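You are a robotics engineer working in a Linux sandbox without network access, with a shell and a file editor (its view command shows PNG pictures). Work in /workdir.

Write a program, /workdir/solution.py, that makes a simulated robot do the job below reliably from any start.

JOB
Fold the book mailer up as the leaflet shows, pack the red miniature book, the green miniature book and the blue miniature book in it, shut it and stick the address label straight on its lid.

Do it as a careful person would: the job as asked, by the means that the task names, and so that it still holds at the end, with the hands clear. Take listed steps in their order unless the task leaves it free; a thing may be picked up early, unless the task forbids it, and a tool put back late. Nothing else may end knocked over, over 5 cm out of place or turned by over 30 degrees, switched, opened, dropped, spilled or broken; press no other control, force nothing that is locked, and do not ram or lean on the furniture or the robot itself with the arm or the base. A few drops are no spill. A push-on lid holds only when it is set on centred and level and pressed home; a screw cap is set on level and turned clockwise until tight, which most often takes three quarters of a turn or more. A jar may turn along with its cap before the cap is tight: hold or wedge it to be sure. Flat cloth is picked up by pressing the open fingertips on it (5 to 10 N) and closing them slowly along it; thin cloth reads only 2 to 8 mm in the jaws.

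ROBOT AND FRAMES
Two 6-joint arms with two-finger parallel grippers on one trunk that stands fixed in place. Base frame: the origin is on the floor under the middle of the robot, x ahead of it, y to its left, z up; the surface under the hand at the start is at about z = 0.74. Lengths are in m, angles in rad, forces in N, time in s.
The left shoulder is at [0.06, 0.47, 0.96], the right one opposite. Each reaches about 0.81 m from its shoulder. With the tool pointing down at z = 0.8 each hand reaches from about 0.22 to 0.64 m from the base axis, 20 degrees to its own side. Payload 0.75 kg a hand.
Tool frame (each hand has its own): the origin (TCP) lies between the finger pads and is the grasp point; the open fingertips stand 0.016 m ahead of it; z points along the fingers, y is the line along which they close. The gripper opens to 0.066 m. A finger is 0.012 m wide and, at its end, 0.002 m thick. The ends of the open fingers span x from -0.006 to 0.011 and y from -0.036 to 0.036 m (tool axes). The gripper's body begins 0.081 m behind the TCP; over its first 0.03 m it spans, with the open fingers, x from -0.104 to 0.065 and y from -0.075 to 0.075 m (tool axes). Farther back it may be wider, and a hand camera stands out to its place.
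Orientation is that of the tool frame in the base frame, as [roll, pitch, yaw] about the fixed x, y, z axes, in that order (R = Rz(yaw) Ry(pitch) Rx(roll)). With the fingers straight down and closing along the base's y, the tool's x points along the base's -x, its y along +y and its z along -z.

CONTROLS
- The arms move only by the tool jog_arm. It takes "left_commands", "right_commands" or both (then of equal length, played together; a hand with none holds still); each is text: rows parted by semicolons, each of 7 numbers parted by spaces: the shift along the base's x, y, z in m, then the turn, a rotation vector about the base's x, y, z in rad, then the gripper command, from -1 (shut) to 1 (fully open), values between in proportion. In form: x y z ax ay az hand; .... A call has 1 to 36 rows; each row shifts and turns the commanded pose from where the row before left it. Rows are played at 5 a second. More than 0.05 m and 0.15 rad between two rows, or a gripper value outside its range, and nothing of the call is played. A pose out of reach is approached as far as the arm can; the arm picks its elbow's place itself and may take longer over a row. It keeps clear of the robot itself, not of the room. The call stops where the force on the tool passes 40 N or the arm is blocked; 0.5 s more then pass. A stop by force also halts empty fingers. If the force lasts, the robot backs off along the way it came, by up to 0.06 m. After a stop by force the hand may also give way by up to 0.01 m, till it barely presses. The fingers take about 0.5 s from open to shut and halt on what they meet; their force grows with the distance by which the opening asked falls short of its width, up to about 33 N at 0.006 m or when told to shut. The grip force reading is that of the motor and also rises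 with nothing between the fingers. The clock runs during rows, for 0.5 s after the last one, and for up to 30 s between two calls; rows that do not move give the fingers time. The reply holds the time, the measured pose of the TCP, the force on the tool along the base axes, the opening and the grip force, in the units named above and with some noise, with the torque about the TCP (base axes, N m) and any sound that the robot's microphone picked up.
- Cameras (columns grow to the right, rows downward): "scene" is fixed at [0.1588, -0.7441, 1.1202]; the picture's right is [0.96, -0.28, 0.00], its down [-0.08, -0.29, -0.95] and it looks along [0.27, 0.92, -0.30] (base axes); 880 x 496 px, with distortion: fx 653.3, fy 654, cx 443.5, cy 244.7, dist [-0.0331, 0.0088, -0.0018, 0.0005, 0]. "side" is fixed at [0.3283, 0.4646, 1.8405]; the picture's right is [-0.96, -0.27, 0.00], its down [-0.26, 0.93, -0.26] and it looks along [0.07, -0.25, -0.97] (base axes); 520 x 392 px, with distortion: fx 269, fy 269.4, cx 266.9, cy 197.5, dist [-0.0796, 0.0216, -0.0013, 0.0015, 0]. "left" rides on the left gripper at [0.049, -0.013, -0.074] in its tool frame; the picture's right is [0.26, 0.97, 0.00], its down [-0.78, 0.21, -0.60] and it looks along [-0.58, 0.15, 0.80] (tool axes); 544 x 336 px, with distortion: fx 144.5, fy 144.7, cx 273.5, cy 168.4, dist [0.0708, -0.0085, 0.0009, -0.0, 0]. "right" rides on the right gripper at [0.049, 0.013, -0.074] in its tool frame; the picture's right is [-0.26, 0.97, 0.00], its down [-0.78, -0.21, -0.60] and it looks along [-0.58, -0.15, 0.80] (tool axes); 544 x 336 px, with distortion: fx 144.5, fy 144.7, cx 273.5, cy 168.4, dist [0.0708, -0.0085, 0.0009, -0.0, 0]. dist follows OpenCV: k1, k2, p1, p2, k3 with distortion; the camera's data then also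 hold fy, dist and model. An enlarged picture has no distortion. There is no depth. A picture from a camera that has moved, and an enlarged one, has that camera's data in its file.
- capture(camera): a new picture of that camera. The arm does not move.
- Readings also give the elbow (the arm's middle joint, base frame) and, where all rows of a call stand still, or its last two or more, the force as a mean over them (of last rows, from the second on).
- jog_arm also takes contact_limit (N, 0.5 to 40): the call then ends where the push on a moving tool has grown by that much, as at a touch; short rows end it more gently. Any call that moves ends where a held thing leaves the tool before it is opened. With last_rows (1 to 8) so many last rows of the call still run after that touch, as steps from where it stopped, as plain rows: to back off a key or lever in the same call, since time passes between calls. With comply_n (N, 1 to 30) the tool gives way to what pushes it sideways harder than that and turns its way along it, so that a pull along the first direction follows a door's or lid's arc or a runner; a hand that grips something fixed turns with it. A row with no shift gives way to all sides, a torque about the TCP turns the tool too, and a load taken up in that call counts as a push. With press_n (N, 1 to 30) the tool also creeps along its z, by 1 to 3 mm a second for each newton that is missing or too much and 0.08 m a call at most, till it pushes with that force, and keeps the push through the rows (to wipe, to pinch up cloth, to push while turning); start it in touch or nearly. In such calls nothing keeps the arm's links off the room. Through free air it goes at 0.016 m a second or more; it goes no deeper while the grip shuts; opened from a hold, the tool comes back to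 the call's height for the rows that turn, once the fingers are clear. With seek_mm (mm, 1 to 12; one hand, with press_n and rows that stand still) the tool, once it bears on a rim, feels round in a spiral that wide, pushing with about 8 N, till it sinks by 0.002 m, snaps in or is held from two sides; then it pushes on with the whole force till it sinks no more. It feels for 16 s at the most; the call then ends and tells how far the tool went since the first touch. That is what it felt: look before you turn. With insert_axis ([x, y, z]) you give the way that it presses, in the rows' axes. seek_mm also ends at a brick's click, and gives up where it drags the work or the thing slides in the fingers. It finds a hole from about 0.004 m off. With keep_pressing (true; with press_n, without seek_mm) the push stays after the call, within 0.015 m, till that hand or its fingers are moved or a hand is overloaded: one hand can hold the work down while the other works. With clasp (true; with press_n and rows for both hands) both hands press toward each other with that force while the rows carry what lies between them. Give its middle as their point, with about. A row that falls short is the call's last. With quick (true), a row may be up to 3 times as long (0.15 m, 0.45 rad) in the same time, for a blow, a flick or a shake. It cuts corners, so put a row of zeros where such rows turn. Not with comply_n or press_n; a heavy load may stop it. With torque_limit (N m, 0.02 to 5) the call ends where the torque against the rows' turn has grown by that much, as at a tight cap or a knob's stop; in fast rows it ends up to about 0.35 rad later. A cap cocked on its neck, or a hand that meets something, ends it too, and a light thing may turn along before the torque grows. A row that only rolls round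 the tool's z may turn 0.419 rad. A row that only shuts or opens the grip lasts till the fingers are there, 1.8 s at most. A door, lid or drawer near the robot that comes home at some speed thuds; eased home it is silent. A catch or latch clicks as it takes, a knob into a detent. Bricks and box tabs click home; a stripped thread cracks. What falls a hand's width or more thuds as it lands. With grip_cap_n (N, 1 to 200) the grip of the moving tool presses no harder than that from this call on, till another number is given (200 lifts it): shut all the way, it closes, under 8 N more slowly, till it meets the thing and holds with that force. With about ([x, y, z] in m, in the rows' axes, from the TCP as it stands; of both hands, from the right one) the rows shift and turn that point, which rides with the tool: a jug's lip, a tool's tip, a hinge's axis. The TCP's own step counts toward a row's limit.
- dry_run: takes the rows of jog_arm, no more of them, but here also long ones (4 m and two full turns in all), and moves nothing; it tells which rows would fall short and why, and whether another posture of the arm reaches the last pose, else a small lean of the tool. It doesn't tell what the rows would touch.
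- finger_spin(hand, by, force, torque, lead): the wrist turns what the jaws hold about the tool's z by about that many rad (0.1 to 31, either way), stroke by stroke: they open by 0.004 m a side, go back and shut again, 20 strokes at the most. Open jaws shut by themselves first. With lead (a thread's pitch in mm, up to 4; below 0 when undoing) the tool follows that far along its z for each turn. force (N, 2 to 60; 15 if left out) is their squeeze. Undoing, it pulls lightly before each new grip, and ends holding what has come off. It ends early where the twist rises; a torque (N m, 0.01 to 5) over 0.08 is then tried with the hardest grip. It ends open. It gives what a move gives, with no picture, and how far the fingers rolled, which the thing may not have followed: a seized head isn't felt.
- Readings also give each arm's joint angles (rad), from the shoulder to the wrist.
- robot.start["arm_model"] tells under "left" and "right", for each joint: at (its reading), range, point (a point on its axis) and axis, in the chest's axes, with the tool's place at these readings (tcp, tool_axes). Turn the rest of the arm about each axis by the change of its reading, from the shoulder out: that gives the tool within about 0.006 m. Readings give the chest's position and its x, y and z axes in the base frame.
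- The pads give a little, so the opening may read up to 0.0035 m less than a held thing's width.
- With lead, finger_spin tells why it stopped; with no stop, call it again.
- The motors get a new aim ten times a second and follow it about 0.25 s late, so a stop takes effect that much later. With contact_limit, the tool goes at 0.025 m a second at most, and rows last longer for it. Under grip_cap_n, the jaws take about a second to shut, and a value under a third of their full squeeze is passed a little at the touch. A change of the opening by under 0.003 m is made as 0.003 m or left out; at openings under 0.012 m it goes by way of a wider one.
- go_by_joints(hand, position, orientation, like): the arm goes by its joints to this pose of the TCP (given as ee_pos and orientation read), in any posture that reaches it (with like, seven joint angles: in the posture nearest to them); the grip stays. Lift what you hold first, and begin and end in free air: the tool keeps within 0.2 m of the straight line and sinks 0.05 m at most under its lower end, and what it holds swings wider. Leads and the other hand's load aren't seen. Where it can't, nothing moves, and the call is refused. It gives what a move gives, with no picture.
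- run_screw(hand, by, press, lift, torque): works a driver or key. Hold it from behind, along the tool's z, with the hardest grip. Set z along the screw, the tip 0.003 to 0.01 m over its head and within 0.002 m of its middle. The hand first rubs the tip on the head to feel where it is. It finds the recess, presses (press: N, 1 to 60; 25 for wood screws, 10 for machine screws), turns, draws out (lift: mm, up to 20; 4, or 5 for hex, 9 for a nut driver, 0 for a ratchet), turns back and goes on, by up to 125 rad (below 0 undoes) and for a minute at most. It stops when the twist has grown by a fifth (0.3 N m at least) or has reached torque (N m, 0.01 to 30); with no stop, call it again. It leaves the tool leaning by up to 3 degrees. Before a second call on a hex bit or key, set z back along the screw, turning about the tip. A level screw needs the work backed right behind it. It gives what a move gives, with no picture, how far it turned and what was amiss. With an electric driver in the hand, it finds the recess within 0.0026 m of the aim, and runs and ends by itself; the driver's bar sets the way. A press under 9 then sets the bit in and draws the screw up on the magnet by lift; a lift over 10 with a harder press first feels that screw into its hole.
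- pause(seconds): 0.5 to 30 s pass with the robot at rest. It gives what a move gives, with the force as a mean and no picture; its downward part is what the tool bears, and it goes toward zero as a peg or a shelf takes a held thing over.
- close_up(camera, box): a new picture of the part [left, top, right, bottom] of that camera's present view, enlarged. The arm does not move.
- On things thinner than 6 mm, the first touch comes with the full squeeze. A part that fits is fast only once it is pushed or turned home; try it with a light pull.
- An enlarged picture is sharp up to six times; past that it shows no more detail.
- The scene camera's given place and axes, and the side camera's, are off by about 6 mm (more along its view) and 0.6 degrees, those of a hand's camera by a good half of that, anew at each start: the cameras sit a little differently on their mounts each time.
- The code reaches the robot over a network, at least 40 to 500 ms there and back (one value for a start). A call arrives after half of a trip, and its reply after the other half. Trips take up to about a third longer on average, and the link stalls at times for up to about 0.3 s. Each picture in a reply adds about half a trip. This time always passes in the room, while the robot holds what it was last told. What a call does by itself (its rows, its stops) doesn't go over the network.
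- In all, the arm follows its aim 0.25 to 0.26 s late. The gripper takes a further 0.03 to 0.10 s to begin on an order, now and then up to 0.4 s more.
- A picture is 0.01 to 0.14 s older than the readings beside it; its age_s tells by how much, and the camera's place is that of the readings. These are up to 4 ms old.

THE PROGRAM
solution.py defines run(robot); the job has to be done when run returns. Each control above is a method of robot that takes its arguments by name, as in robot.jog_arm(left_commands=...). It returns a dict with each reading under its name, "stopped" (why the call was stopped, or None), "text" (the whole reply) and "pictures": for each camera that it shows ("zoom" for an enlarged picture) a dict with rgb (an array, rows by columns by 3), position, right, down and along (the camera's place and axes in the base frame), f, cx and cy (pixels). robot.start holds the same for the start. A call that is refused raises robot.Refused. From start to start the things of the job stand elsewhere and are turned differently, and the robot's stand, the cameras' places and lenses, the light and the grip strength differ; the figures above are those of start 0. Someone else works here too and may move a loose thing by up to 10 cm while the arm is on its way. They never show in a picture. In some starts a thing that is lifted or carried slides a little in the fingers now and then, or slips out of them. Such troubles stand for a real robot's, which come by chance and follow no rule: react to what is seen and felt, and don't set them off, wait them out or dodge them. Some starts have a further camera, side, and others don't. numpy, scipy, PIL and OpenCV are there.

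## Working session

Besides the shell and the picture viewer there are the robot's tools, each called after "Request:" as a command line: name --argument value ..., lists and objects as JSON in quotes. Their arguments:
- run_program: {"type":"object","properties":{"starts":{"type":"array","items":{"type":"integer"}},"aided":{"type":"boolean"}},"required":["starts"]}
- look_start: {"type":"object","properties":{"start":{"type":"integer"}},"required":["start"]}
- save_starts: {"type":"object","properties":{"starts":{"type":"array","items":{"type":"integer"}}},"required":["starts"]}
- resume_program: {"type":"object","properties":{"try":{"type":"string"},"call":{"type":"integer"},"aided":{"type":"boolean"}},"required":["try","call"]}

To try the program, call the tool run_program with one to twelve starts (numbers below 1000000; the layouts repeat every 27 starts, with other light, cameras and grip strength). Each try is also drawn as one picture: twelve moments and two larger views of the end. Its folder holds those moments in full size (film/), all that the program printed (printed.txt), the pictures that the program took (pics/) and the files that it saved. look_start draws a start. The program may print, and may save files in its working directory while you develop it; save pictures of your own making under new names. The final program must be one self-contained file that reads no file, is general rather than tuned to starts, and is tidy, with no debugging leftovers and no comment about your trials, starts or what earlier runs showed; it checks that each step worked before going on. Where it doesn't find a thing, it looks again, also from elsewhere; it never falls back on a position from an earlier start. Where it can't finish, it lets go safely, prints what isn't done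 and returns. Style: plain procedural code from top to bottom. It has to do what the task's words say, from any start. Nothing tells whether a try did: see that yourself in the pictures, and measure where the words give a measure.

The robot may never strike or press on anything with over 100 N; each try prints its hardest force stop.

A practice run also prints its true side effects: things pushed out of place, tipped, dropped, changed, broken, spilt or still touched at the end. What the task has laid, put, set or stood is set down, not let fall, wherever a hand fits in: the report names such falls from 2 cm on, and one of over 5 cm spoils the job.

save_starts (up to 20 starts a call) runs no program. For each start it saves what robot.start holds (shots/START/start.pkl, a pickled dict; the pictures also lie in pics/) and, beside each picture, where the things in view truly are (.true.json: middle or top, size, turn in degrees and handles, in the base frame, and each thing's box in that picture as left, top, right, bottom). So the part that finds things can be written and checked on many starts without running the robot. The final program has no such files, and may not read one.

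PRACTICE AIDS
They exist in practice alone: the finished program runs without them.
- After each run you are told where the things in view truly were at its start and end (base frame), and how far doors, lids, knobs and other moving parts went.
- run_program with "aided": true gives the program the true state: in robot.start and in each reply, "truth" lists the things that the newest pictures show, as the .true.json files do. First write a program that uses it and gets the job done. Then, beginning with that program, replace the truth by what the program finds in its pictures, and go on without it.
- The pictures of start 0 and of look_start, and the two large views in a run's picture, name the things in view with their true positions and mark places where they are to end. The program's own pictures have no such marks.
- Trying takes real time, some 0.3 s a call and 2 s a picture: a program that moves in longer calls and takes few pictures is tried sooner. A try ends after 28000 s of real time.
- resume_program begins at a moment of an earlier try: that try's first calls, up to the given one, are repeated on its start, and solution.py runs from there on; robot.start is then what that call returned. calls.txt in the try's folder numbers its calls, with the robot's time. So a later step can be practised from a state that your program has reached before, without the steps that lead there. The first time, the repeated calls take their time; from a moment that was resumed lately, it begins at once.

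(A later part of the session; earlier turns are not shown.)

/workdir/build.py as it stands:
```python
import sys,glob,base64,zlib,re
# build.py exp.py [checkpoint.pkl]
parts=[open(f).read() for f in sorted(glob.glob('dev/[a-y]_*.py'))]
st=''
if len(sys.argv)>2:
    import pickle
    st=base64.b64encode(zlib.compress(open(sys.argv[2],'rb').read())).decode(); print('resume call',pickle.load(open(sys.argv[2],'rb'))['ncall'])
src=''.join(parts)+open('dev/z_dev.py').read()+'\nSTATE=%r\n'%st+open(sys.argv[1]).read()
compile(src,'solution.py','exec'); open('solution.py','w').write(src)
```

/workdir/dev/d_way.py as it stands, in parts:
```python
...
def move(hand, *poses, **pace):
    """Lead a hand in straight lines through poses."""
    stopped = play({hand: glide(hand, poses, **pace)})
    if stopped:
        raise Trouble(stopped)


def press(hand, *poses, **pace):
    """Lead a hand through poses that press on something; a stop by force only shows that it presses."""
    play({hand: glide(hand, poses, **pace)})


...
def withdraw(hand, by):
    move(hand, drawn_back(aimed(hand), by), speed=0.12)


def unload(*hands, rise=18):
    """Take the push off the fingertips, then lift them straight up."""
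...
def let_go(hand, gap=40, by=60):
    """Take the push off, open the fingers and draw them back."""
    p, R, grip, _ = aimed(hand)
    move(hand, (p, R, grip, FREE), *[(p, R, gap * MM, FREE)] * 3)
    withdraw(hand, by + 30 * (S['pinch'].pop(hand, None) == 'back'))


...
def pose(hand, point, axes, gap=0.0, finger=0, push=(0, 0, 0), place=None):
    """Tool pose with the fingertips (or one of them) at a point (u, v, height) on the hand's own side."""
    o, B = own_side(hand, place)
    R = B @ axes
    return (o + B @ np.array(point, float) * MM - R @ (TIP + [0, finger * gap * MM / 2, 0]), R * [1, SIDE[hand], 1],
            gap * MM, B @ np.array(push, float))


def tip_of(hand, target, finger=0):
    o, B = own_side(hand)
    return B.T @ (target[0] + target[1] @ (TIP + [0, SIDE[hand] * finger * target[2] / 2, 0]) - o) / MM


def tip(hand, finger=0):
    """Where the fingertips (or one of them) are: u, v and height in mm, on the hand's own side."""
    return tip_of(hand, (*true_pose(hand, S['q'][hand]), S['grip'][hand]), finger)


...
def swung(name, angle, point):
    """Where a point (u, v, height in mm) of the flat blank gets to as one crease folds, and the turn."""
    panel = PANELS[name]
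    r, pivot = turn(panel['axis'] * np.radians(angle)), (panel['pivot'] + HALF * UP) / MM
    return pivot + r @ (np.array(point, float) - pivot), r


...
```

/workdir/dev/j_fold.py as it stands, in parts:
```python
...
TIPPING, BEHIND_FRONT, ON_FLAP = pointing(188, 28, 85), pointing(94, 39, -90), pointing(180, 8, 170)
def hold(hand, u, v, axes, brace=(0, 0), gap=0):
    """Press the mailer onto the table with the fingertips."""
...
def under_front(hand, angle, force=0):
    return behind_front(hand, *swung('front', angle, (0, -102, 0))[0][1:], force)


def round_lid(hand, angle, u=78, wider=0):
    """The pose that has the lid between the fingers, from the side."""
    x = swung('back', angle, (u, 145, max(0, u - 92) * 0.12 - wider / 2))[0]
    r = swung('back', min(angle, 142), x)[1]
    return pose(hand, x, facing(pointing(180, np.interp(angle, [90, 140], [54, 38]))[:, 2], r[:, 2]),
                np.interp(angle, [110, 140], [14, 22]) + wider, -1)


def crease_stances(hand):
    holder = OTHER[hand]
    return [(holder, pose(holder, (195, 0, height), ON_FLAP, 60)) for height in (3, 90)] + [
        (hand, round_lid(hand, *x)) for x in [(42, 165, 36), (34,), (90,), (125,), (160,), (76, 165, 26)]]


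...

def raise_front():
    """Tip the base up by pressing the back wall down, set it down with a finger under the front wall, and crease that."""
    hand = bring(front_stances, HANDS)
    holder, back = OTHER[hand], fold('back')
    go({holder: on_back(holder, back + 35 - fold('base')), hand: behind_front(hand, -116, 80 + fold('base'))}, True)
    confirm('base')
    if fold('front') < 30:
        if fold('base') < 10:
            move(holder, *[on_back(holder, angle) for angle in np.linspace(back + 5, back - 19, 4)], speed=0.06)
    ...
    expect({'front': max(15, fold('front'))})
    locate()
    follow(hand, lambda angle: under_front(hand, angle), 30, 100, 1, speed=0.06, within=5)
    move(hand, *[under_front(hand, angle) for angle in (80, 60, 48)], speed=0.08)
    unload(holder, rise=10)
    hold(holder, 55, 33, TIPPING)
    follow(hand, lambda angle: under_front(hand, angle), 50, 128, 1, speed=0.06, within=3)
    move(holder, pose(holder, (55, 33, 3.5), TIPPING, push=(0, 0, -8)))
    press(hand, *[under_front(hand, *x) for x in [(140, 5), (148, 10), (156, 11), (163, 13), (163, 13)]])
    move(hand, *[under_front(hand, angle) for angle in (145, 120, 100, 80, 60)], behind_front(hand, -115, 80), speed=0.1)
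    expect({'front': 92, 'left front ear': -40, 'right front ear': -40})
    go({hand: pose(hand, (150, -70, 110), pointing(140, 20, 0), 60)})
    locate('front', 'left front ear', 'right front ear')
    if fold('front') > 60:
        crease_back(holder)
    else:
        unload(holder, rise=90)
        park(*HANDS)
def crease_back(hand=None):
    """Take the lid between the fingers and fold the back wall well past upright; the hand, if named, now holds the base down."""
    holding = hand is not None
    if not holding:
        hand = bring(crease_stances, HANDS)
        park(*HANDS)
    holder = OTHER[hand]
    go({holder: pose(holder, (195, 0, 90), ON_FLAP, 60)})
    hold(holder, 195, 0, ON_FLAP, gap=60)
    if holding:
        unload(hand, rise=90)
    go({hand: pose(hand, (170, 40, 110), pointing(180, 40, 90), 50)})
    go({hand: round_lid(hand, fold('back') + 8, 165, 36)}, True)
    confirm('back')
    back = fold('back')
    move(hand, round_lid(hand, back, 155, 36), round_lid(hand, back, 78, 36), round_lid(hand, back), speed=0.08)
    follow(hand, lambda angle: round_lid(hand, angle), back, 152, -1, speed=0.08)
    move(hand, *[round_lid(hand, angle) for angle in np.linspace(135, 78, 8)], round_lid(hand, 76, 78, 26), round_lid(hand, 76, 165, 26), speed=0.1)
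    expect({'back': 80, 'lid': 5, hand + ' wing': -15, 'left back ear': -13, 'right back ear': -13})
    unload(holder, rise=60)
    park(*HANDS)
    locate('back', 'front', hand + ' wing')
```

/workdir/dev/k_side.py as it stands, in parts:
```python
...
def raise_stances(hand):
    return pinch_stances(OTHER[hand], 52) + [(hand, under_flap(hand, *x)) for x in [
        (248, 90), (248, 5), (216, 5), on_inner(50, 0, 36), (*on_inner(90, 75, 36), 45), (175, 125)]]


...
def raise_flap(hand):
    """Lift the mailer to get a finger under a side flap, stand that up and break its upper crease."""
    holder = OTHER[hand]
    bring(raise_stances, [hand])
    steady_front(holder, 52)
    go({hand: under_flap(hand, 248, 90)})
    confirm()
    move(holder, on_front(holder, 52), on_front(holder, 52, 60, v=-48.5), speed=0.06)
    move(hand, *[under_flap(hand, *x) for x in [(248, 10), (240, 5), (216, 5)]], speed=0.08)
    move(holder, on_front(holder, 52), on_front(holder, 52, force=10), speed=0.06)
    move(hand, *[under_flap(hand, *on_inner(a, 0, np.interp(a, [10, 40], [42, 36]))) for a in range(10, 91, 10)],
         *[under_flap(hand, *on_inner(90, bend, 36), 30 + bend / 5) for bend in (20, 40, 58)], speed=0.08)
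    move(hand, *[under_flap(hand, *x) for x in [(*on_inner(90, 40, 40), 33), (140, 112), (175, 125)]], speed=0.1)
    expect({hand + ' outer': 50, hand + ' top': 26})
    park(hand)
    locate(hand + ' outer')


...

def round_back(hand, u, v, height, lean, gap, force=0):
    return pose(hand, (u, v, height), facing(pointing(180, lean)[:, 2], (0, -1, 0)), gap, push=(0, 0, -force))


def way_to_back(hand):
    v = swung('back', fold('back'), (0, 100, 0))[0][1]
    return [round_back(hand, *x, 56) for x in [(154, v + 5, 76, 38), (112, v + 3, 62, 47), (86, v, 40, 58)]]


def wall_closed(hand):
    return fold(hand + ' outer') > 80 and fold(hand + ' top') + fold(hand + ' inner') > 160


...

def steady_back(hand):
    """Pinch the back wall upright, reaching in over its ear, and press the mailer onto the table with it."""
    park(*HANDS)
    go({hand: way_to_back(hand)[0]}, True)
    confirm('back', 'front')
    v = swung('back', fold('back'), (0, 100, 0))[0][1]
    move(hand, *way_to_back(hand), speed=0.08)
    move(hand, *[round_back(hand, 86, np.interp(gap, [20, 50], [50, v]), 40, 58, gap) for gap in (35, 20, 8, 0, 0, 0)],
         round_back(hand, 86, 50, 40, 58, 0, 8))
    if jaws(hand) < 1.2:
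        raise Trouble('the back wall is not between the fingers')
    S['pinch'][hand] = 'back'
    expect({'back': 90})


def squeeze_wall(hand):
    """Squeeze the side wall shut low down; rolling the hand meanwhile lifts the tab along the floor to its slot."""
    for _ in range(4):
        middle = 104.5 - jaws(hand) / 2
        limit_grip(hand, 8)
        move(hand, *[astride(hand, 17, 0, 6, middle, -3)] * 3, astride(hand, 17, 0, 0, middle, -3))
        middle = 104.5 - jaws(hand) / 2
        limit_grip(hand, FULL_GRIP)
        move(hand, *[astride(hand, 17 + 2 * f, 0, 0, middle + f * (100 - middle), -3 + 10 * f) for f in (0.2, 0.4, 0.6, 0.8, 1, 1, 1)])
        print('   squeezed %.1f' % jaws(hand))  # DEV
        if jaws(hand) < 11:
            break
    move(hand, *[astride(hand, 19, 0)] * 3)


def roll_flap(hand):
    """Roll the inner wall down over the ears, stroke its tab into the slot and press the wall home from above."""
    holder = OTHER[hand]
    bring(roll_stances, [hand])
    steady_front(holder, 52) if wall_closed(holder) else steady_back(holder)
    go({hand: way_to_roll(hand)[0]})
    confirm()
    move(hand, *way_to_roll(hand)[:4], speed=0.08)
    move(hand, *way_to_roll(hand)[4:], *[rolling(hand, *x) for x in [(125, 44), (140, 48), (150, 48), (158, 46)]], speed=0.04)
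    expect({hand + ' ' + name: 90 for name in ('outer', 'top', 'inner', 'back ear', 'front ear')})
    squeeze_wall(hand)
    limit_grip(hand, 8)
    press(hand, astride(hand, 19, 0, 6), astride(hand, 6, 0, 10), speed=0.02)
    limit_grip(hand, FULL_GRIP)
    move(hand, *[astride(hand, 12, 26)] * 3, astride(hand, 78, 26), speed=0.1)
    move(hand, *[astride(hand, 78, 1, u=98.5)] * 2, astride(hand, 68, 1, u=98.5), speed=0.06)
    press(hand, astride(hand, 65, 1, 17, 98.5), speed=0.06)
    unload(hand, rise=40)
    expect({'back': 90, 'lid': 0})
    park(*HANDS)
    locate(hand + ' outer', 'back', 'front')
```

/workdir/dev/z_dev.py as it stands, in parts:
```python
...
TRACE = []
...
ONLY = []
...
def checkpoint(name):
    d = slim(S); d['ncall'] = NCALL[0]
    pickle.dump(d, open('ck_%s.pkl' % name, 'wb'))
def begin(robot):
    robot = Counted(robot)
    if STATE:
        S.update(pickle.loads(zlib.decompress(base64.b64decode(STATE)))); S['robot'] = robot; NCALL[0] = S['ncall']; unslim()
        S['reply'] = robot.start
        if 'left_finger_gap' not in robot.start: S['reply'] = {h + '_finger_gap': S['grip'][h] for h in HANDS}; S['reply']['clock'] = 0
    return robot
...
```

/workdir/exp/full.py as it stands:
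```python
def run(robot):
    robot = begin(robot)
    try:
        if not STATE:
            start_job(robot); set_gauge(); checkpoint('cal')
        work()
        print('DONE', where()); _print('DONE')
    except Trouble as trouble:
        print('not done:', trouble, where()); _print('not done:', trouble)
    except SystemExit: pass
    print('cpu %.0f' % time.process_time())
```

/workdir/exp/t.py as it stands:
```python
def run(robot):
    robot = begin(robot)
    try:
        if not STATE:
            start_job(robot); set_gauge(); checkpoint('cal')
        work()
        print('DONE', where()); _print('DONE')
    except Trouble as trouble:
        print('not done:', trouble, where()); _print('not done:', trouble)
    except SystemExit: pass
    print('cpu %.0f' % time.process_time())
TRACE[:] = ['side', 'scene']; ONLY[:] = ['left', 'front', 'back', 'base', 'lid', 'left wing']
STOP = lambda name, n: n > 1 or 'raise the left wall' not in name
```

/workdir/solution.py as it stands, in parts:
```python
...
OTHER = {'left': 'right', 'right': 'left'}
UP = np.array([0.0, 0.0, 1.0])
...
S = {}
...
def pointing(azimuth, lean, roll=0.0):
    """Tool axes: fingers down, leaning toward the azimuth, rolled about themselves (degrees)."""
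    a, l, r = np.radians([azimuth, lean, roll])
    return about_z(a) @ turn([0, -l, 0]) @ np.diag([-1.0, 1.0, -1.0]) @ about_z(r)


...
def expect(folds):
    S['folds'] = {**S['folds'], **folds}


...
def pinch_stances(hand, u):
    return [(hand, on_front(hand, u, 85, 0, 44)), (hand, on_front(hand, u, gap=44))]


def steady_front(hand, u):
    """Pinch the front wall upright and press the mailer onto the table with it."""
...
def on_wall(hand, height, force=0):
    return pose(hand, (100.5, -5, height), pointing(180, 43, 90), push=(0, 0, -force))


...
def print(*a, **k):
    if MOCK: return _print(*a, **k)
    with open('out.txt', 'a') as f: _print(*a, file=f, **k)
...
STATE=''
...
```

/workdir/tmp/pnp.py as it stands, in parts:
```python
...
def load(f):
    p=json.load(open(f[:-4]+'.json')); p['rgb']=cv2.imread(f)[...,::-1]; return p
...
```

```bash
cd /workdir && cat dev/l_pack.py dev/m_shut.py dev/n_label.py
```

```text
# ---------------------------------------------------------------- packing the books

PACKING_LEAN = 18
SLOTS = {'red': 58, 'green': -58, 'blue': 0}
BOOK_VIEWS = [(0.36, 0.44, 8), (0.48, 0.46, 20), (0.30, 0.56, 0), (0.42, 0.28, 20)]


def comfortable(hand, p, R):
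    """Whether a tool pose lies well within the arm's reach."""
    try:
        q = posture(hand, p, R)
    except Trouble:
        return False
    return np.linalg.norm(p - 0.2 * R[:, 2] - S['model'][hand]['point'][1]) < 0.585 and q[4] > 0.2 and abs(q[5]) < 2.98


def book_top(place):
    """The height of a book's top, by what it lies on."""
    if to_thing(np.r_[place[:2], TABLE], dict(place=S['box'], size=np.array([0.19, 0.1, 0.01]))) < 0:
        return TABLE + 2 * HALF + BOOK[2] * MM
    on_board = 'board' not in S['things'] or to_thing(np.r_[place[:2], TABLE], S['things']['board']) < 0
    return TABLE + BOARD_HEIGHT * on_board + BOOK[2] * MM


def note_book(colour, place):
    S['things'][colour] = dict(place=place, size=np.r_[BOOK[:2] * MM, book_top(place) - TABLE])


def see_book(pics, colour, middle, reach):
    """Look for a book in pictures and note where it lies; False if it is not seen."""
    place = middle
    for within in (reach, 0.02):
        place = find_rectangle(pics, colour, BOOK[:2], book_top(place), place[:2], within)
        if place is None:
            return False
    note_book(colour, place)
    return True


def find_books(wanted):
    """Look over the table, from several places if need be, till the wanted books are found."""
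    pics = []
    for hand, (x, y, lean) in [('left', view) for view in BOOK_VIEWS] + [('right', (0.36, -0.1, 15)), ('left', (0.3, 0.12, 0))]:
        if hand == 'right' or y < 0.2:
            park(OTHER[hand])
        go({hand: (np.array([x, y, 1.0]), pointing(0, lean), OPEN)})
        pics.append(look(hand))
        if len(pics) > 1:
            wanted = [colour for colour in wanted if not see_book(pics, colour, np.array([0.48, 0.25]), np.array([0.32, 0.5]))]
        if not wanted:
            return
    raise Trouble('the %s book was not found' % wanted[0])


def note_board():
    """The board that the books lie on in a row."""
    middles = np.array([S['things'][colour]['place'][:2] for colour in COLOURS])
    along = np.linalg.svd(middles - middles.mean(0))[2][0]
    S['things']['board'] = dict(place=np.r_[middles.mean(0), np.arctan2(along[1], along[0])], size=np.array([0.32, 0.12, BOARD_HEIGHT]))


def book_grip(top, yaw):
    """A hand and its tool's axes across a book, as near as the arm allows to those that it is packed with."""
    ways = [(abs(lean - PACKING_LEAN) + 1.2 * abs(skew) + 2 * abs(tilt), end, lean, skew, tilt) for end in (90, -90)
            for lean in (18, 24, 12, 6, 0) for skew in (0, 5, -5, 10, -10) for tilt in (0, 5, -5)]
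    for hand in HANDS:
        for _, end, lean, skew, tilt in sorted(ways):
            azimuth = np.degrees(yaw) + end + skew
            R = turn(about_z(np.radians(azimuth))[:, 0] * np.radians(tilt)) @ pointing(azimuth, lean, 180)
            if all(comfortable(hand, top + height * MM * UP - R @ TIP, R) for height in (-10, 60)):
                return hand, R
    raise Trouble('a book is out of reach')


def take_book(colour, depth):
    """Pick a book up across its width, with the fingertips so many mm below its top; returns the hand."""
    def at(height, gap=OPEN):
        return top + height * MM * UP - R @ TIP, R, gap, FREE

    for _ in range(4):
        place = S['things'][colour]['place']
        top = np.r_[place[:2], book_top(place)]
        hand, R = book_grip(top, place[2])
        go({hand: at(60)})
        if not see_book([look(hand)], colour, place, 0.13):
            find_books([colour])
        elif np.linalg.norm(S['things'][colour]['place'][:2] - place[:2]) < 15 * MM:
            break
    place = S['things'].pop(colour)['place']
    top = np.r_[place[:2], book_top(place)]
    hand, R = book_grip(top, place[2])
    move(hand, at(8), speed=0.1)
    settle([hand])
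    move(hand, at(-depth), speed=0.04)
    settle([hand], tries=1)
    limit_grip(hand, 22)
    move(hand, *[at(-depth, 0)] * 5, at(15, 0), speed=0.05)
    move(hand, at(45, 0), speed=0.15)
    print('   grip %s %.1f' % (colour, jaws(hand)))  # DEV
    if not 45 < jaws(hand) < 59:
        raise Trouble('the %s book is not in the hand' % colour)
    S['load'][hand] = np.array([[*(R.T @ (about_z(place[2]) @ [x, y, depth - 8]) + TIP / MM), 13] for x in (-17, 17) for y in (-29, 0, 29)]) * MM
    return hand


def in_mailer(hand, u, height, gap, force=0):
    """A pose in the open mailer; u counts to the right for either hand."""
    return pose(hand, (u * SIDE[hand], 4, height), pointing(90, PACKING_LEAN, 180), gap, push=(0, 0, -force))


def pack_stances(hand):
    return [(hand, in_mailer(hand, u, height, 54)) for u in (-32, 32) for height in (10, 100)]


def lay_book(hand, u, depth):
    """Set the held book down on the mailer's floor and let go of it."""
    rest = 3 + BOOK[2] - depth
    go({hand: in_mailer(hand, u, 100, 0)})
    if locate() > 3 * MM:
        go({hand: in_mailer(hand, u, 100, 0)})
    if jaws(hand) < 45:
        raise Trouble('the book has slipped out')
    move(hand, in_mailer(hand, u, rest + 24, 0), speed=0.08)
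    settle([hand])
    move(hand, in_mailer(hand, u, rest, 0), in_mailer(hand, u, rest, 0, 3), speed=0.04)
    S['load'][hand] = NO_LOAD
    move(hand, *[in_mailer(hand, u, rest + 1, 61)] * 3, in_mailer(hand, u, 32, 61), speed=0.06)
    limit_grip(hand, FULL_GRIP)


def push_book(hand, start, end):
    """Push a book along the mailer's floor with the shut fingers."""
    side = np.sign(end)
    behind = -side * (BOOK[0] / 2 + 6)
    move(hand, *[in_mailer(hand, start + behind * 1.3, 32, 0)] * 3, in_mailer(hand, start + behind * 1.3, 10, 0), speed=0.08)
    settle([hand], tries=1)
    follow(hand, lambda u: in_mailer(hand, side * u + behind, 10, 0), abs(start) - 8, abs(end), speed=0.04)
    move(hand, in_mailer(hand, end + behind * 1.3, 30, 0), speed=0.08)


def in_box_frame(place):
    """A place (x, y, turn) as u, v in mm and a turn in degrees from square, on the mailer."""
    o, B = box_frame()
    u, v, _ = (np.r_[place[:2], 0] - o) @ B / MM
    return u, v, (np.degrees(place[2] - S['box'][2]) + 90) % 180 - 90


def pack_book(colour):
    """Lay a book in its place on the mailer's floor: the first two at the ends, the last between them."""
    slot = SLOTS[colour]
    depth = 10 if slot else 7
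    if colour not in S['things']:
        find_books([colour])
    bring(pack_stances, ['left'])
    park('right')
    if 'left' in S['pinch']:
        let_go('left')
    hand = take_book(colour, depth)
    lay_book(hand, slot * 28 / 58, depth)
    if slot:
        push_book(hand, slot * 28 / 58, slot)
    move(hand, in_mailer(hand, 0, 60, 0), in_mailer(hand, 0, 110, 66), speed=0.15)
    locate()
    if not see_book([look(hand)], colour, S['box'], 0.1):
        raise Trouble('the %s book is not in the mailer' % colour)
    print('   packed', colour, np.round(in_box_frame(S['things'].pop(colour)['place']), 1))  # DEV
    S['packed'].append(colour)


# ---------------------------------------------------------------- shutting the mailer


def on_top(name, lid, tuck, u, beyond, off=0.0):
    """A point (u, v, height) on the outside of the lid or the tuck, so many mm beyond the crease between them."""
    R, t = panel_frames({'back': 90, 'lid': lid, 'tuck': tuck})[name]
    return R @ [u, 214.3 + beyond, -2 - off] + t / MM + 1.5 * UP


def wing_path(hand):
    return flap_path(hand, 1, on_top('lid', fold('lid'), 0, 0, -50)[1], 92, 114, 54, fold(hand + ' wing'))


def wing_stances(hand):
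    return pinch_stances(OTHER[hand], -20) + path_stances(hand, wing_path(hand))


def fold_wing(hand):
    """Fold a wing of the lid right over, so that it stays in."""
    bring(wing_stances, [hand], -20)
    steady_front(OTHER[hand], -20)
    pinch_flap(hand, lambda: wing_path(hand))
    expect({hand + ' wing': 102})
    park(hand, OTHER[hand])
    locate(hand + ' wing', 'lid')


def round_wing(hand, d, gap):
    return pose(hand, on_top('lid', fold('lid'), 0, 92, -42, -d), pointing(100, 42, 180), gap)


def set_wing(hand):
    """Take the wing loosely between the fingers, so that it stands square to the lid."""
    go({hand: round_wing(hand, 85, 44)}, True)
    confirm()
    move(hand, round_wing(hand, 85, 44), round_wing(hand, 40, 44), speed=0.06)
    settle([hand])
    move(hand, *[round_wing(hand, 40, gap) for gap in (20, 5, 5, 5, 5, 20, 30, 30)], round_wing(hand, 85, 30), speed=0.08)
    expect({hand + ' wing': 90})


def on_wall(hand, height, force=0):
    return pose(hand, (100.5, -5, height), pointing(180, 43, 90), push=(0, 0, -force))


def press_wall(hand):
    """Hold the mailer down by the top of a side wall, clear of the lid."""
    go({hand: on_wall(hand, 95)}, True)
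    move(hand, on_wall(hand, 70), speed=0.06)
    settle([hand])
    move(hand, on_wall(hand, 66, 3), on_wall(hand, 66, 16), speed=0.04)


def round_tuck(hand, lid, tuck, gap=0, d=27):
    r = turn([np.radians(lid + tuck), 0, 0])
    along = r @ pointing(180, np.interp(lid + tuck, [0, 40], [16, 5]))[:, 2]
    return pose(hand, on_top('tuck', lid, tuck, 25, d, -2), facing(along, r @ (0, -1, 0)), gap)


def crease_tuck(hand):
    """Take the tuck between the fingers from above and turn it over toward the robot."""
    go({hand: round_tuck(hand, fold('lid'), fold('tuck'), 36, 80)}, True)
    confirm()
    lid, tuck = fold('lid'), fold('tuck')
    move(hand, round_tuck(hand, lid, tuck, 36, 80), *[round_tuck(hand, lid, tuck, gap) for gap in (36, 15, 0, 0, 0)], speed=0.08)
    move(hand, *[round_tuck(hand, lid + f * (-12 - lid), tuck + f * (106 - tuck)) for f in np.linspace(0.1, 1, 10)], speed=0.08)
    move(hand, *[round_tuck(hand, *x) for x in [(-8, 90), (-4, 70), (0, 53, 8), (0, 53, 30), (0, 53, 30), (0, 53, 30, 80)]], speed=0.08)
    expect({'lid': 0, 'tuck': 53})
    park(hand)
    locate('tuck', 'lid')
    if fold('tuck') < 38:
        raise Trouble('the tuck has not folded')


def over_lid(hand, lid, gap, back, lean=0.0, force=0, off=0):
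    """The pose with the far finger on the lid, so far back from the tuck's crease."""
    along = turn([np.radians(lean), 0, 0]) @ pointing(180, 14 - 0.4 * lean)[:, 2]
    return pose(hand, on_top('lid', lid, 0, 20, -back, off), facing(along, (0, -1, 0)), gap, -1, (0, 0, -force))


def lid_pinched(hand, lid, tuck=122):
    """The pose that pinches lid and tuck together at their crease, so that the tuck points in behind the front wall."""
    lean = np.interp(lid, [27, 70], [0, 26])
    slope = np.radians(lid - lean)
    corner = np.radians(180 - tuck) - slope
    d = np.interp(lid, [10, 50], [30, 22])
    back = d * np.cos(corner) / np.cos(slope)
    return over_lid(hand, lid, back * np.sin(slope) + d * np.sin(corner) + 3, back, lean)


def shut_lid(hand):
    """Lead the tuck in behind the front wall and press the lid home."""
    go({hand: over_lid(hand, fold('lid'), 44, -48, off=4)}, True)
    confirm('lid')
    lid = fold('lid')
    move(hand, over_lid(hand, lid, 44, -48, off=4), over_lid(hand, lid, 44, 3, off=3), over_lid(hand, lid + 2, 44, 20), speed=0.04)
    move(hand, over_lid(hand, lid + 6, 36, 22), *[lid_pinched(hand, lid + 10)] * 2, speed=0.03)
    if lid < 30:
        follow(hand, lambda angle: lid_pinched(hand, angle), lid + 10, 45, -1, within=4)
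    follow(hand, lambda angle: lid_pinched(hand, angle), max(45, lid + 10), 75, -1, within=2)
    move(hand, *[over_lid(hand, 76, 44, 33, 26, 2)] * 4)
    move(hand, *[over_lid(hand, *x) for x in [(77, 54, 32, 12, 2), (78, 66, 30, 6, 2), (90, 66, 28, 6, 3), (90, 66, 28, 6, 14)]], speed=0.04)
    expect({'lid': 90, 'tuck': 90})
    unload(hand, rise=50)


def lid_stances(hand):
    holder = OTHER[hand]
    return label_stances('right') + [(each, round_wing(each, d, 44)) for each in HANDS for d in (40, 85)] + [
        (holder, on_wall(holder, 66)), (holder, on_wall(holder, 95))] + [(hand, target) for target in (
            round_tuck(hand, 0, 0, 36, 80), round_tuck(hand, -6, 53), round_tuck(hand, -12, 106), round_tuck(hand, 0, 53, 30, 80),
            over_lid(hand, 0, 44, -48), lid_pinched(hand, 45), lid_pinched(hand, 80), over_lid(hand, 90, 66, 28, 6))]


def close_lid():
    """Square the wings, fold the tuck and shut the lid, while one hand holds the mailer down."""
    hand = bring(lid_stances, HANDS)
    holder = OTHER[hand]
    park(*HANDS)
    upright = fold('lid') < 25
    if upright:
        set_wing(holder)
    press_wall(holder)
    if fold('tuck') < 38:
        crease_tuck(hand)
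    if upright:
        set_wing(hand)
    shut_lid(hand)
    unload(holder, rise=50)
    park(*HANDS)
    locate('lid', 'tuck')


# ---------------------------------------------------------------- the label

LABEL_VIEWS = [(0.32, -0.30, 5), (0.26, -0.24, 0), (0.38, -0.38, 10), (0.42, -0.22, 15)]
LABEL_CORNER = np.array([21.0, -34.0])
LABEL_AT = 8


def see_label(pic, middle, reach):
    """Look for the label on its feeder and note where they are; False if it is not seen."""
    place = find_rectangle([pic], 'white', LABEL, TABLE + FEEDER_HEIGHT, middle, reach)
    if place is not None:
        body = place + np.r_[about_z(place[2])[:2, 1] * 43 * MM, 0]
        S['things'].update(label=dict(place=place, size=np.r_[LABEL * MM, FEEDER_HEIGHT]),
                           feeder=dict(place=body, size=np.array([0.12, 0.118, FEEDER_HEIGHT])))
    return place is not None


def find_label():
    for x, y, lean in LABEL_VIEWS:
        go({'right': (np.array([x, y, 1.0]), pointing(0, lean), OPEN)})
        if see_label(look('right'), (0.36, -0.33), 0.2):
            return
    raise Trouble('the label was not found')


def label_grip(place):
    """The fingertips' place on the label's free corner, the tool's axes, and its heading relative to the label."""
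    corner = np.r_[place[:2], TABLE + FEEDER_HEIGHT] + about_z(place[2]) @ np.r_[LABEL_CORNER, 0] * MM
    ways = [(abs(heading - 176) + abs(pitch - 12), heading, pitch) for heading in range(151, 192, 5) for pitch in range(6, 37, 3)]
    for _, heading, pitch in sorted(ways):
        R = pointing(np.degrees(place[2]) + heading, 90 - pitch, 90)
        if all(comfortable('right', corner - R @ TIP + shift, R) for shift in (0 * UP, -45 * MM * R[:, 2], 60 * MM * UP)):
            return corner, R, heading
    raise Trouble('the label is out of reach')


def take_label():
    """Peel the label off its feeder by the free corner; returns the tool's heading relative to it."""
    def at(back=0, up=0, gap=24):
        return corner - back * MM * R[:, 2] + up * MM * UP - R @ TIP, R, gap * MM, FREE

    place = S['things']['label']['place']
    go({'right': (np.r_[place[:2] - [0.02, 0], TABLE + 0.16], pointing(0, 0), OPEN)})
    if not see_label(look('right'), place[:2], 0.13):
        find_label()
    corner, R, heading = label_grip(S['things']['label']['place'])
    print('   label grip', heading, R[2, 2].round(2))  # DEV
    go({'right': at(45)}, True)
    snap('right')  # DEV
    move('right', at(), speed=0.04)
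    settle(['right'])
    move('right', at(gap=8), *[at(gap=0)] * 3, at(0, 30, 0), speed=0.03)
    move('right', at(0, 60, 0), speed=0.08)
    snap('right')  # DEV
    del S['things']['label']
    return heading


def with_label(heading, height, gap=0, out=0):
    """The right hand's pose that holds the label over its place on the lid, or so far out to the side."""
    axes = pointing(heading, 76, 90)
    return pose('right', (LABEL_AT + LABEL_CORNER[0] - 3 + out, LABEL_CORNER[1] + 1, height), axes, gap, lower_finger(axes))


def on_label(u, v, height, force=0):
    return pose('left', (-u, v, height), pointing(150, 28, 60), push=(0, 0, -force))


def dab(v, height, gap, force=0):
    return pose('left', (-LABEL_AT - 3, v, height), pointing(90, 14, 180), gap, push=(0, 0, -force))


def label_stances(hand):
    return [(hand, with_label(176, *x)) for x in [(125,), (84,), (84, 12, 45)]] + [('left', target) for target in (
        on_label(-40, 30, 120), on_label(3, 32, 65), dab(35, 90, 40), dab(-33, 64, 40))]


def stick_label():
    """Lay the label on the lid, far end first, and press it on all over."""
    bring(label_stances, ['right'])
    park('left')
    heading = take_label()
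    S['load']['right'] = np.array([[-40, 0, 35, 45]]) * MM
    go({'right': with_label(heading, 125)})
    S['load']['right'] = NO_LOAD
    go({'left': on_label(-40, 30, 120)})
    locate()
    move('right', with_label(heading, 105))
    settle(['right'])
    snap('left', 'right')  # DEV
    move('right', with_label(heading, 84), speed=0.02)
    move('left', on_label(3, 32, 80), on_label(3, 32, 66), on_label(3, 32, 65, 8), speed=0.05)
    move('right', *[with_label(heading, 84, 12)] * 3, with_label(heading, 84, 12, 40), speed=0.02)
    unload('left', rise=40)
    park('right')
    go({'left': dab(35, 90, 40)}, True)
    snap('left')  # DEV
    for gap in (38, 0):
        move('left', *[dab(v, height, gap, force) for v in np.linspace(35, -33, 6)
                       for height, force in [(72, 0), (64, 0), (64, 10), (64, 10), (64, 0), (72, 0)]], dab(-33, 90, gap), speed=0.06)
    go({'left': dab(0, 130, 66)})
    snap('left')  # DEV
    S['labelled'] = True
    park(*HANDS)
```

```bash
cd /workdir
python3 - <<'E'
import re
p='dev/j_fold.py'; s=open(p).read()
s=s.replace('''    press(hand, *[under_front(hand, *x) for x in [(140, 5), (148, 10), (156, 11), (163, 13), (163, 13)]])
''','''    bear_down(hand, lambda angle, force: under_front(hand, angle, force), 1)
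''')
s=s.replace('''def raise_front():''','''def bear_down(hand, on_wall, finger=0):
    """Press an overfolded wall down by and by, till its ears have given way and it lies at its stop."""
    for angle, force in [(140, 4), (146, 8), (152, 10), (158, 11), (162, 12)] + [(164, 14)] * 6:
        press(hand, *[on_wall(angle, force)] * 3)
        print('   bear', angle, force, tip(hand, finger), tip_of(hand, on_wall(161, 0), finger))  # DEV
        if tip(hand, finger)[2] < tip_of(hand, on_wall(163, 0), finger)[2] - 3:
            break


def raise_front():''')
s=s.replace('''def crease_stances(hand):
    holder = OTHER[hand]
    return [(holder, pose(holder, (195, 0, height), ON_FLAP, 60)) for height in (3, 90)] + [''','''def over_back(hand, angle, force=0, above=0):
    return pose(hand, swung('back', angle, (50, 105, 0))[0] + above * UP, pointing(180, 20, 150), push=(0, 0, -force))


def crease_stances(hand):
    holder = OTHER[hand]
    return [(holder, over_back(holder, 160)), (holder, over_back(holder, 140, above=45))] + [
        (holder, pose(holder, (195, 0, height), ON_FLAP, 60)) for height in (3, 90)] + [''')
s=s.replace('''    move(hand, *[round_lid(hand, angle) for angle in np.linspace(135, 78, 8)], round_lid(hand, 76, 78, 26), round_lid(hand, 76, 165, 26), speed=0.1)
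    expect({'back': 80, 'lid': 5, hand + ' wing': -15, 'left back ear': -13, 'right back ear': -13})
''','''    unload(holder, rise=85)
    move(holder, over_back(holder, 140, above=50), over_back(holder, 140, above=8), speed=0.1)
    bear_down(holder, lambda angle, force: over_back(holder, angle, force))
    move(holder, over_back(holder, 150), over_back(holder, 140, above=50), pose(holder, (195, 0, 90), ON_FLAP, 60), speed=0.1)
    hold(holder, 195, 0, ON_FLAP, gap=60)
    move(hand, *[round_lid(hand, angle) for angle in np.linspace(135, 92, 6)], round_lid(hand, 90, 78, 26), round_lid(hand, 90, 165, 26), speed=0.1)
    expect({'back': 92, 'lid': 0, hand + ' wing': -15, 'left back ear': -40, 'right back ear': -40})
''')
s=s.replace("(160,), (76, 165, 26)]]","(160,), (90, 165, 26)]]")
open(p,'w').write(s)
p='dev/k_side.py'; s=open(p).read()
a=s.index('def round_back('); b=s.index('def wall_closed')
s=s[:a]+s[b:]
a=s.index('def steady_back('); b=s.index('def squeeze_wall')
s=s[:a]+s[b:]
s=s.replace('''    holder = OTHER[hand]
    holding = pinch_stances(holder, 52) if wall_closed(holder) else [(holder, target) for target in way_to_back(holder)]
    return holding + [''','''    return pinch_stances(OTHER[hand], 52) + [''')
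s=s.replace("    steady_front(holder, 52) if wall_closed(holder) else steady_back(holder)\n","    steady_front(holder, 52)\n")
open(p,'w').write(s)
p='dev/d_way.py'; s=open(p).read()
s=s.replace("    withdraw(hand, by + 30 * (S['pinch'].pop(hand, None) == 'back'))","    S['pinch'].pop(hand, None)\n    withdraw(hand, by)")
open(p,'w').write(s)
E
python3 build.py exp/full.py; timeout 500 python3 mock.py 0 -c 2>&1 | cut -c1-170 | grep -v "bear\|plan" | head -40
```

```text
>> raise the back wall [3, 7s] 327,38,-117 
>> raise the front wall [28, 70s] 330,40,-90 B=35 LW=9
>> fold the left back ear in [89, 200s] 400,50,-90 B=92 F=92 LBE=-40 LFE=-40 LW=-15 RBE=-40 RFE=-40
>> fold the left front ear in [97, 225s] 400,50,-90 B=92 F=90 LBE=100 LFE=-40 LW=-15 RBE=-40 RFE=-40
>> raise the left wall [102, 238s] 400,50,-90 B=92 F=90 LBE=100 LFE=100 LW=-15 RBE=-40 RFE=-40
>> roll the left wall in [109, 259s] 400,50,-90 B=92 F=90 LBE=100 LFE=100 LO=50 LT=26 LW=-15 RBE=-40 RFE=-40
   squeezed 4.0
>> fold the right back ear in [128, 301s] 400,50,-90 B=90 F=90 LW=-15 RBE=-40 RFE=-40
>> fold the right front ear in [139, 333s] 390,150,-90 B=90 F=90 LW=-15 RBE=100 RFE=-40
>> raise the right wall [144, 346s] 390,150,-90 B=90 F=90 LW=-15 RBE=100 RFE=100
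>> roll the right wall in [151, 367s] 390,150,-90 B=90 F=90 LW=-15 RBE=100 RFE=100 RO=50 RT=26
   squeezed 4.0
>> pack the red book [172, 414s] 360,110,-90 B=90 F=90 LW=-15
   grip red 52.0
   packed red [58. -0.  0.]
>> pack the green book [187, 452s] 360,110,-90 B=90 F=90 LW=-15
   grip green 52.0
   packed green [-58.   0.   0.]
>> pack the blue book [202, 493s] 360,110,-90 B=90 F=90 LW=-15
   grip blue 52.0
   packed blue [0. 0. 0.]
>> fold the left wing in [214, 528s] 360,110,-90 B=90 F=90 LW=-15
>> fold the right wing in [226, 567s] 360,110,-90 B=90 F=90 LW=102
>> shut the lid [237, 599s] 360,110,-90 B=90 F=90 LW=102 RW=102
>> stick the label on [262, 677s] 360,110,-90 B=90 F=90 LW=90 L=90 RW=90 T=90
   label grip 176 -0.21
      264 take_label:2008 6 table right 1 finger-feeder
      265 take_label:2010 9 table right 0 finger-feeder
   tight route right -0.24458053003637448 [ -0.6 129.8]
DONE 360,110,-90 B=90 F=90 LW=90 L=90 RW=90 T=90
DONE
cpu 39
time 754.7999999999993
```

```bash
cd /workdir && cat build.py && cat dev/e_cam.py | sed -n 1,75p
```

```text
import sys,glob,base64,zlib,re
# build.py exp.py [checkpoint.pkl]
parts=[open(f).read() for f in sorted(glob.glob('dev/[a-y]_*.py'))]
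st=''
if len(sys.argv)>2:
    import pickle
    st=base64.b64encode(zlib.compress(open(sys.argv[2],'rb').read())).decode(); print('resume call',pickle.load(open(sys.argv[2],'rb'))['ncall'])
src=''.join(parts)+open('dev/z_dev.py').read()+'\nSTATE=%r\n'%st+open(sys.argv[1]).read()
compile(src,'solution.py','exec'); open('solution.py','w').write(src)


# ---------------------------------------------------------------- cameras

CARD_WARMER = 0.11


def pixels(pic, c):
    """Pixels of points given in the camera's axes."""
    x = c[..., :2] / np.maximum(c[..., 2:], 1e-3)
    if 'dist' in pic:
        k1, k2, p1, p2, _ = pic['dist']
        a, b = x[..., 0], x[..., 1]
        r2 = np.minimum(a * a + b * b, 5)
        k = 1 + k1 * r2 + k2 * r2 * r2
        x = np.stack([a * k + 2 * p1 * a * b + p2 * (r2 + 2 * a * a), b * k + p1 * (r2 + 2 * b * b) + 2 * p2 * a * b], -1)
    return x * [pic['f'], pic.get('fy', pic['f'])] + [pic['cx'], pic['cy']]


def rays(pic, xy):
    """Directions, in the camera's axes, of the rays through pixels."""
    lens = np.array([[pic['f'], 0, pic['cx']], [0, pic.get('fy', pic['f']), pic['cy']], [0, 0, 1]])
    x = cv2.undistortPoints(xy.reshape(-1, 1, 2).astype('f8'), lens, np.array(pic.get('dist', [0] * 5), float))[:, 0]
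    return unit(np.c_[x, np.ones(len(x))])


def given_pose(pic):
    U, _, V = np.linalg.svd(np.array([pic['right'], pic['down'], pic['along']]).T)
    return np.array(pic['position'], float), U @ V


def camera_pose(pic, cal=None):
    """Where the camera truly was, by the calibration."""
    name = pic['camera']
    cal = S['cal'][name] if cal is None else cal
    if name not in HANDS:
        p, R = given_pose(pic)
        return p + cal[:3], turn(cal[3:]) @ R
    p, R = true_pose(name, pic['q'][name], cal)
    offset, axes = S['mount'][name]
    return p + R @ (offset + cal[12:15]), R @ turn(cal[15:18]) @ axes


def sample(image, xy, outside=0.0):
    return map_coordinates(image, [xy[..., 1], xy[..., 0]], order=1, mode='constant', cval=outside)


def sample_at(pic, image, points, outside=0.0):
    """The image's values where the points appear in it."""
    p, R = camera_pose(pic)
    c = (points - p) @ R
    return np.where(c[..., 2] > 0.35 * np.linalg.norm(c, axis=-1), sample(image, pixels(pic, c), outside), outside)


def colours(pic, blur=0.7):
    """Brightness, and how much redder and how much less blue than the bare table each pixel is."""
    red, green, blue = cv2.split(cv2.GaussianBlur(pic['rgb'].astype('f4'), (0, 0), blur))
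    warm, yellow = S['tint'].get(pic['camera'], (0, 0))
    return np.maximum(red, np.maximum(green, blue)), (red - green) / (red + green + 10) - warm, (green - blue) / (green + blue + 10) - yellow


def card_or_table(pic):
    """For each pixel: 1 for card, -1 for the table, 0 where it is too dark or too colourful to tell."""
    bright, warm, yellow = colours(pic, 1.0)
    sure = np.clip((bright - 30) / 25, 0, 1) * np.clip((0.22 - yellow) / 0.05, 0, 1) * np.clip((0.2 - np.abs(warm - 0.05)) / 0.04, 0, 1)
    return np.clip((warm - CARD_WARMER / 2) / 0.03, -1, 1) * sure


def arm_depth(pic):
    """For each pixel, the distance to the arms, where they are in view."""
    height, width = pic['rgb'].shape[:2]
    grid = np.stack(np.meshgrid(np.arange(1.5, width, 4), np.arange(1.5, height, 4)), -1)
    p, R = camera_pose(pic)
    middles, radii = [], []
    for hand in HANDS:
```

```bash
cd /workdir && sed -n 75,175p dev/e_cam.py && cat > build.py <<'E'
import sys,glob,base64,zlib,re,pickle
# build.py exp.py [checkpoint.pkl ...]
parts=[open(f).read() for f in sorted(glob.glob('dev/[a-y]_*.py'))]
st=[]
for f in sys.argv[2:]:
    st.append(base64.b64encode(zlib.compress(open(f,'rb').read())).decode()); print(f,'resume call',pickle.load(open(f,'rb'))['ncall'])
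src=''.join(parts)+open('dev/z_dev.py').read()+'\nSTATE=%r\n'%st+open(sys.argv[1]).read()
compile(src,'solution.py','exec'); open('solution.py','w').write(src)
E
python3 - <<'E'
p='dev/z_dev.py'; s=open(p).read()
s=s.replace("""        S.update(pickle.loads(zlib.decompress(base64.b64decode(STATE)))); S['robot']""","""        states = [pickle.loads(zlib.decompress(base64.b64decode(x))) for x in STATE]
        def off(d):
            if robot.start.get('pictures'): return min(abs(p['cx'] - l['cx']) + abs(p['f'] - l['f']) for p in robot.start['pictures'].values() for l in d['lens'].values())
            return np.linalg.norm(d['read']['left'][0] - robot.start['left_ee_pos']) + np.linalg.norm(d['read']['right'][0] - robot.start['right_ee_pos'])
        S.update(min(states, key=off) if len(states) > 1 else states[0]); S['robot']""")
open(p,'w').write(s)
E
cat exp/full.py > exp/t.py; cat >> exp/t.py <<'E'
TRACE[:]=['side']; ONLY[:]=['front','back','base','lid','left']
STOP=lambda name,n: n>1 or 'right' in name
E
python3 build.py exp/t.py runs/083_start0/ck_083.pkl runs/083_start3/ck_071.pkl
```

```text
    for hand in HANDS:
        count = 2 * len(FINGER_BALLS) if hand == pic['camera'] else None
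        for column, values in zip((middles, radii), balls(hand, pic['q'][hand], pic['gap'][hand])):
            column.extend(values[:count])
    c, radii = (np.array(middles) - p) @ R, np.array(radii) * 1.1
    along = rays(pic, grid) @ c.T
    depth = np.where(((c * c).sum(1) - along ** 2 < radii ** 2) & (along > 0), along, 9).min(1).reshape(grid.shape[:2])
    return cv2.resize(cv2.erode(depth.astype('f4'), np.ones((3, 3))), (width, height), interpolation=cv2.INTER_NEAREST)


def note_arms(pic, name):
    """Note in a picture which camera took it and how the arms stood."""
    pic.update(camera=name, q=dict(S['q']), gap={hand: S['reply'][hand + '_finger_gap'] for hand in HANDS})
    if name in HANDS:
        p, R = given_pose(pic)
        offset, axes = S['mount'][name]
        q = solve(name, p - R @ axes.T @ offset, R @ axes.T, S['q'][name])
        pic['q'][name] = S['q'][name] if q is None else q
    return pic


def start_cameras(start):
    """Note how the cameras are mounted, and the colour that the table has in each."""
    S.update(mount={}, tint={}, lens={})
    table = np.stack(np.meshgrid(np.arange(0.3, 0.62, 0.005), np.arange(-0.45, 0.62, 0.005), TABLE), -1)
    for name, pic in start['pictures'].items():
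        if name in HANDS:
            p, R = given_pose(pic)
            P, Q = S['read'][name]
            S['mount'][name] = (Q.T @ (p - P), Q.T @ R)
        else:
            S['cal'][name] = np.zeros(6)
        S['lens'][name] = dict(note_arms(pic, name))
        bright, warm, yellow = [sample_at(pic, image, table) for image in colours(pic, 1.5)]
        lit = bright > 50
        greener = lit & (warm <= np.percentile(warm[lit], 60))
        S['tint'][name] = np.array([np.median(warm[greener]), np.median(yellow[greener])], 'f4')


def look(name, points=None):
    """A new picture; enlarged round the points where they take up little of the camera's view."""
    if points is not None:
        lens = dict(S['lens'][name], q=S['q'])
        p, R = camera_pose(lens)
        xy = pixels(lens, (points - p) @ R)
        size = np.array(lens['rgb'].shape[1::-1])
        low, high = np.clip(xy.min(0), 0, size), np.clip(xy.max(0), 0, size)
        half = max(((high - low) / size).max(), 0.25) * size / 2
        if half[0] < 0.33 * size[0]:
            middle = np.clip((low + high) / 2, half, size - half)
            box = [int(x) for x in (*(middle - half), *(middle + half))]
            return note_arms(S['robot'].close_up(camera=name, box=box)['pictures']['zoom'], name)
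    return note_arms(S['robot'].capture(camera=name)['pictures'][name], name)


def find_shape(views, outlines, z, low, high, cell, yaws):
    """Where between two corners flat outlines at a height best match views (picture, likeness): place and score."""
    radius = int(max(np.linalg.norm(outline, axis=1).max() for outline in outlines) / cell) + 6
    x, y = np.meshgrid(*[np.arange(a - radius * cell, b + (radius + 1) * cell, cell) for a, b in zip(low, high)])
    total = sum(sample_at(pic, likeness, np.dstack([x, y, np.full_like(x, z)])) for pic, likeness in views).astype('f4')
    best = (-np.inf, None)
    for yaw in yaws:
        shape = np.zeros((2 * radius + 1,) * 2, 'u1')
        for outline in outlines:
            corners = outline @ about_z(yaw)[:2, :2].T / cell + radius
            cv2.fillPoly(shape, [np.round(corners * 16).astype('i4')], 1, shift=4)
        template = (2.0 * shape - cv2.dilate(shape, np.ones((11, 11)))) / shape.sum()
        _, score, _, at = cv2.minMaxLoc(cv2.matchTemplate(total, template.astype('f4'), cv2.TM_CCORR))
        if score > best[0]:
            best = (score, np.array([x[0, at[0] + radius], y[at[1] + radius, 0], yaw]))
    return best[1], best[0]


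def edge_profile(image, x, across, span):
    """The image's values along lines across an edge, in half-pixel steps."""
    steps = np.arange(-span, span + 0.1, 0.5)
    return sample(image, x[:, None] + steps[:, None] * across[:, None], np.nan)


def strongest(strength, span):
    """For each line of edge strengths: where the peak lies, in pixels from the middle, and its height."""
    rows, i = np.arange(len(strength)), strength[:, 1:-1].argmax(1) + 1
    a, b, c = strength[rows, i - 1], strength[rows, i], strength[rows, i + 1]
    return (i + np.clip(0.5 * (a - c) / (a - 2 * b + c - 1e-6), -1, 1)) / 2 - span, b


def outline_drop(pic, x, across, span):
    """How sharply card gives way to table along lines across an edge."""
    redness = edge_profile(pic['redness'], x, across, span + 0.5)
    card = edge_profile(pic['card'], x, across, span + 3)
    return np.nan_to_num((redness[:, :-2] - redness[:, 2:]) * (card[:, :-12] > 0.2) * (card[:, 12:] < -0.2))


def mark_card(pic):
    red, green, blue = cv2.split(cv2.GaussianBlur(pic['rgb'].astype('f4'), (0, 0), 0.7))
    pic.update(card=card_or_table(pic), redness=red - 0.4 * (green + blue), light=np.log(red + green + blue + 40))
runs/083_start0/ck_083.pkl resume call 83
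runs/083_start3/ck_071.pkl resume call 71
```

Request:
resume_program --try "083_start0" --call 83 --aided true

```text
start 0: the program ran to its end; ended at 428 s after 279 calls; force stops 0; side effects: none; picture: runs/084_start0/film.png
truly, at the start (base frame, m): book mailer middle [0.327, 0.038, 0.741], turned -117.0 degrees; miniature book middle [0.472, 0.386, 0.76], turned 3.0 degrees; book mailer inside top [0.33, 0.036, 0.743], turned -117.0 degrees; miniature book middle [0.462, 0.494, 0.76], turned 6.0 degrees; miniature book middle [0.452, 0.601, 0.76], turned 9.0 degrees; address label middle [0.397, -0.266, 0.815], turned -104.0 degrees; book mailer front wall middle [0.253, 0.075, 0.741], turned to 0.0 degrees (shut 90.0, open 0.0); book mailer right front ear middle [0.199, -0.035, 0.741], turned to -0.0 degrees (shut 90.0, open 0.0); book mailer right outer wall middle [0.266, -0.083, 0.741], turned to -0.0 degrees (shut 90.0, open 0.0); book mailer back wall middle [0.401, 0.001, 0.741], turned to -0.0 degrees (shut 90.0, open 0.0); book mailer right wall top middle [0.25, -0.114, 0.741], turned to -0.0 degrees (shut 90.0, open 0.0); book board middle [0.462, 0.494, 0.746], turned 6.0 degrees; book mailer right back ear middle [0.344, -0.108, 0.741], turned to 0.0 degrees (shut 90.0, open 0.0); book mailer left front ear middle [0.309, 0.184, 0.741], turned to -0.0 degrees (shut 90.0, open 0.0); book mailer left outer wall middle [0.387, 0.159, 0.741], turned to -0.0 degrees (shut 90.0, open 0.0); book mailer right inner wall middle [0.235, -0.144, 0.741], turned to -0.0 degrees (shut 90.0, open 0.0)
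truly, at the end (base frame, m): book mailer middle [0.388, 0.058, 0.741], turned -92.0 degrees; miniature book middle [0.472, 0.386, 0.76], turned 3.0 degrees; book mailer inside top [0.392, 0.058, 0.743], turned -92.0 degrees; miniature book middle [0.462, 0.494, 0.76], turned 6.0 degrees; miniature book middle [0.452, 0.601, 0.76], turned 9.0 degrees; address label middle [0.397, -0.266, 0.815], turned -104.0 degrees; book mailer right lid wing middle [0.439, -0.058, 0.854], turned to -0.5 degrees (shut 90.0, open 0.0); book mailer left lid wing middle [0.454, 0.17, 0.853], turned to -21.4 degrees (shut 90.0, open 0.0); book mailer left inner wall middle [0.394, 0.259, 0.755], turned to -0.7 degrees (shut 90.0, open 0.0); book mailer right front ear middle [0.32, -0.058, 0.772], turned to -35.2 degrees (shut 90.0, open 0.0); book mailer right inner wall middle [0.382, -0.145, 0.743], turned to 0.4 degrees (shut 90.0, open 0.0); book mailer left wall top middle [0.393, 0.228, 0.743], turned to 22.5 degrees (shut 90.0, open 0.0); book mailer right wall top middle [0.383, -0.111, 0.742], turned to -0.4 degrees (shut 90.0, open 0.0); book mailer left back ear middle [0.443, 0.179, 0.772], turned to -1.5 degrees (shut 90.0, open 0.0); book mailer left front ear middle [0.362, 0.158, 0.772], turned to 91.4 degrees (shut 90.0, open 0.0); book mailer right back ear middle [0.449, -0.061, 0.772], turned to -38.3 degrees (shut 90.0, open 0.0)
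truly, parts that move: book mailer front wall turns from 90 (shut) to 0 (open) degrees: 0 at the start, 0 to 160.2 on the way, 90 at the end; book mailer right front ear turns from 90 (shut) to 0 (open) degrees: -0 at the start, -74.3 to -0 on the way, -35.2 at the end; book mailer right outer wall turns from 90 (shut) to 0 (open) degrees: -0 at the start, -0 to 2.3 on the way, 0.8 at the end; book mailer back wall turns from 90 (shut) to 0 (open) degrees: -0 at the start, -0 to 160.7 on the way, 92 at the end; book mailer right wall top turns from 90 (shut) to 0 (open) degrees: -0 at the start, -0.5 to 0.2 on the way, -0.4 at the end; book mailer right back ear turns from 90 (shut) to 0 (open) degrees: 0 at the start, -72.7 to 0.1 on the way, -38.3 at the end; book mailer left front ear turns from 90 (shut) to 0 (open) degrees: -0 at the start, -74.3 to 172 on the way, 91.4 at the end; book mailer left outer wall turns from 90 (shut) to 0 (open) degrees: -0 at the start, -1.7 to 2.9 on the way, -0 at the end
```

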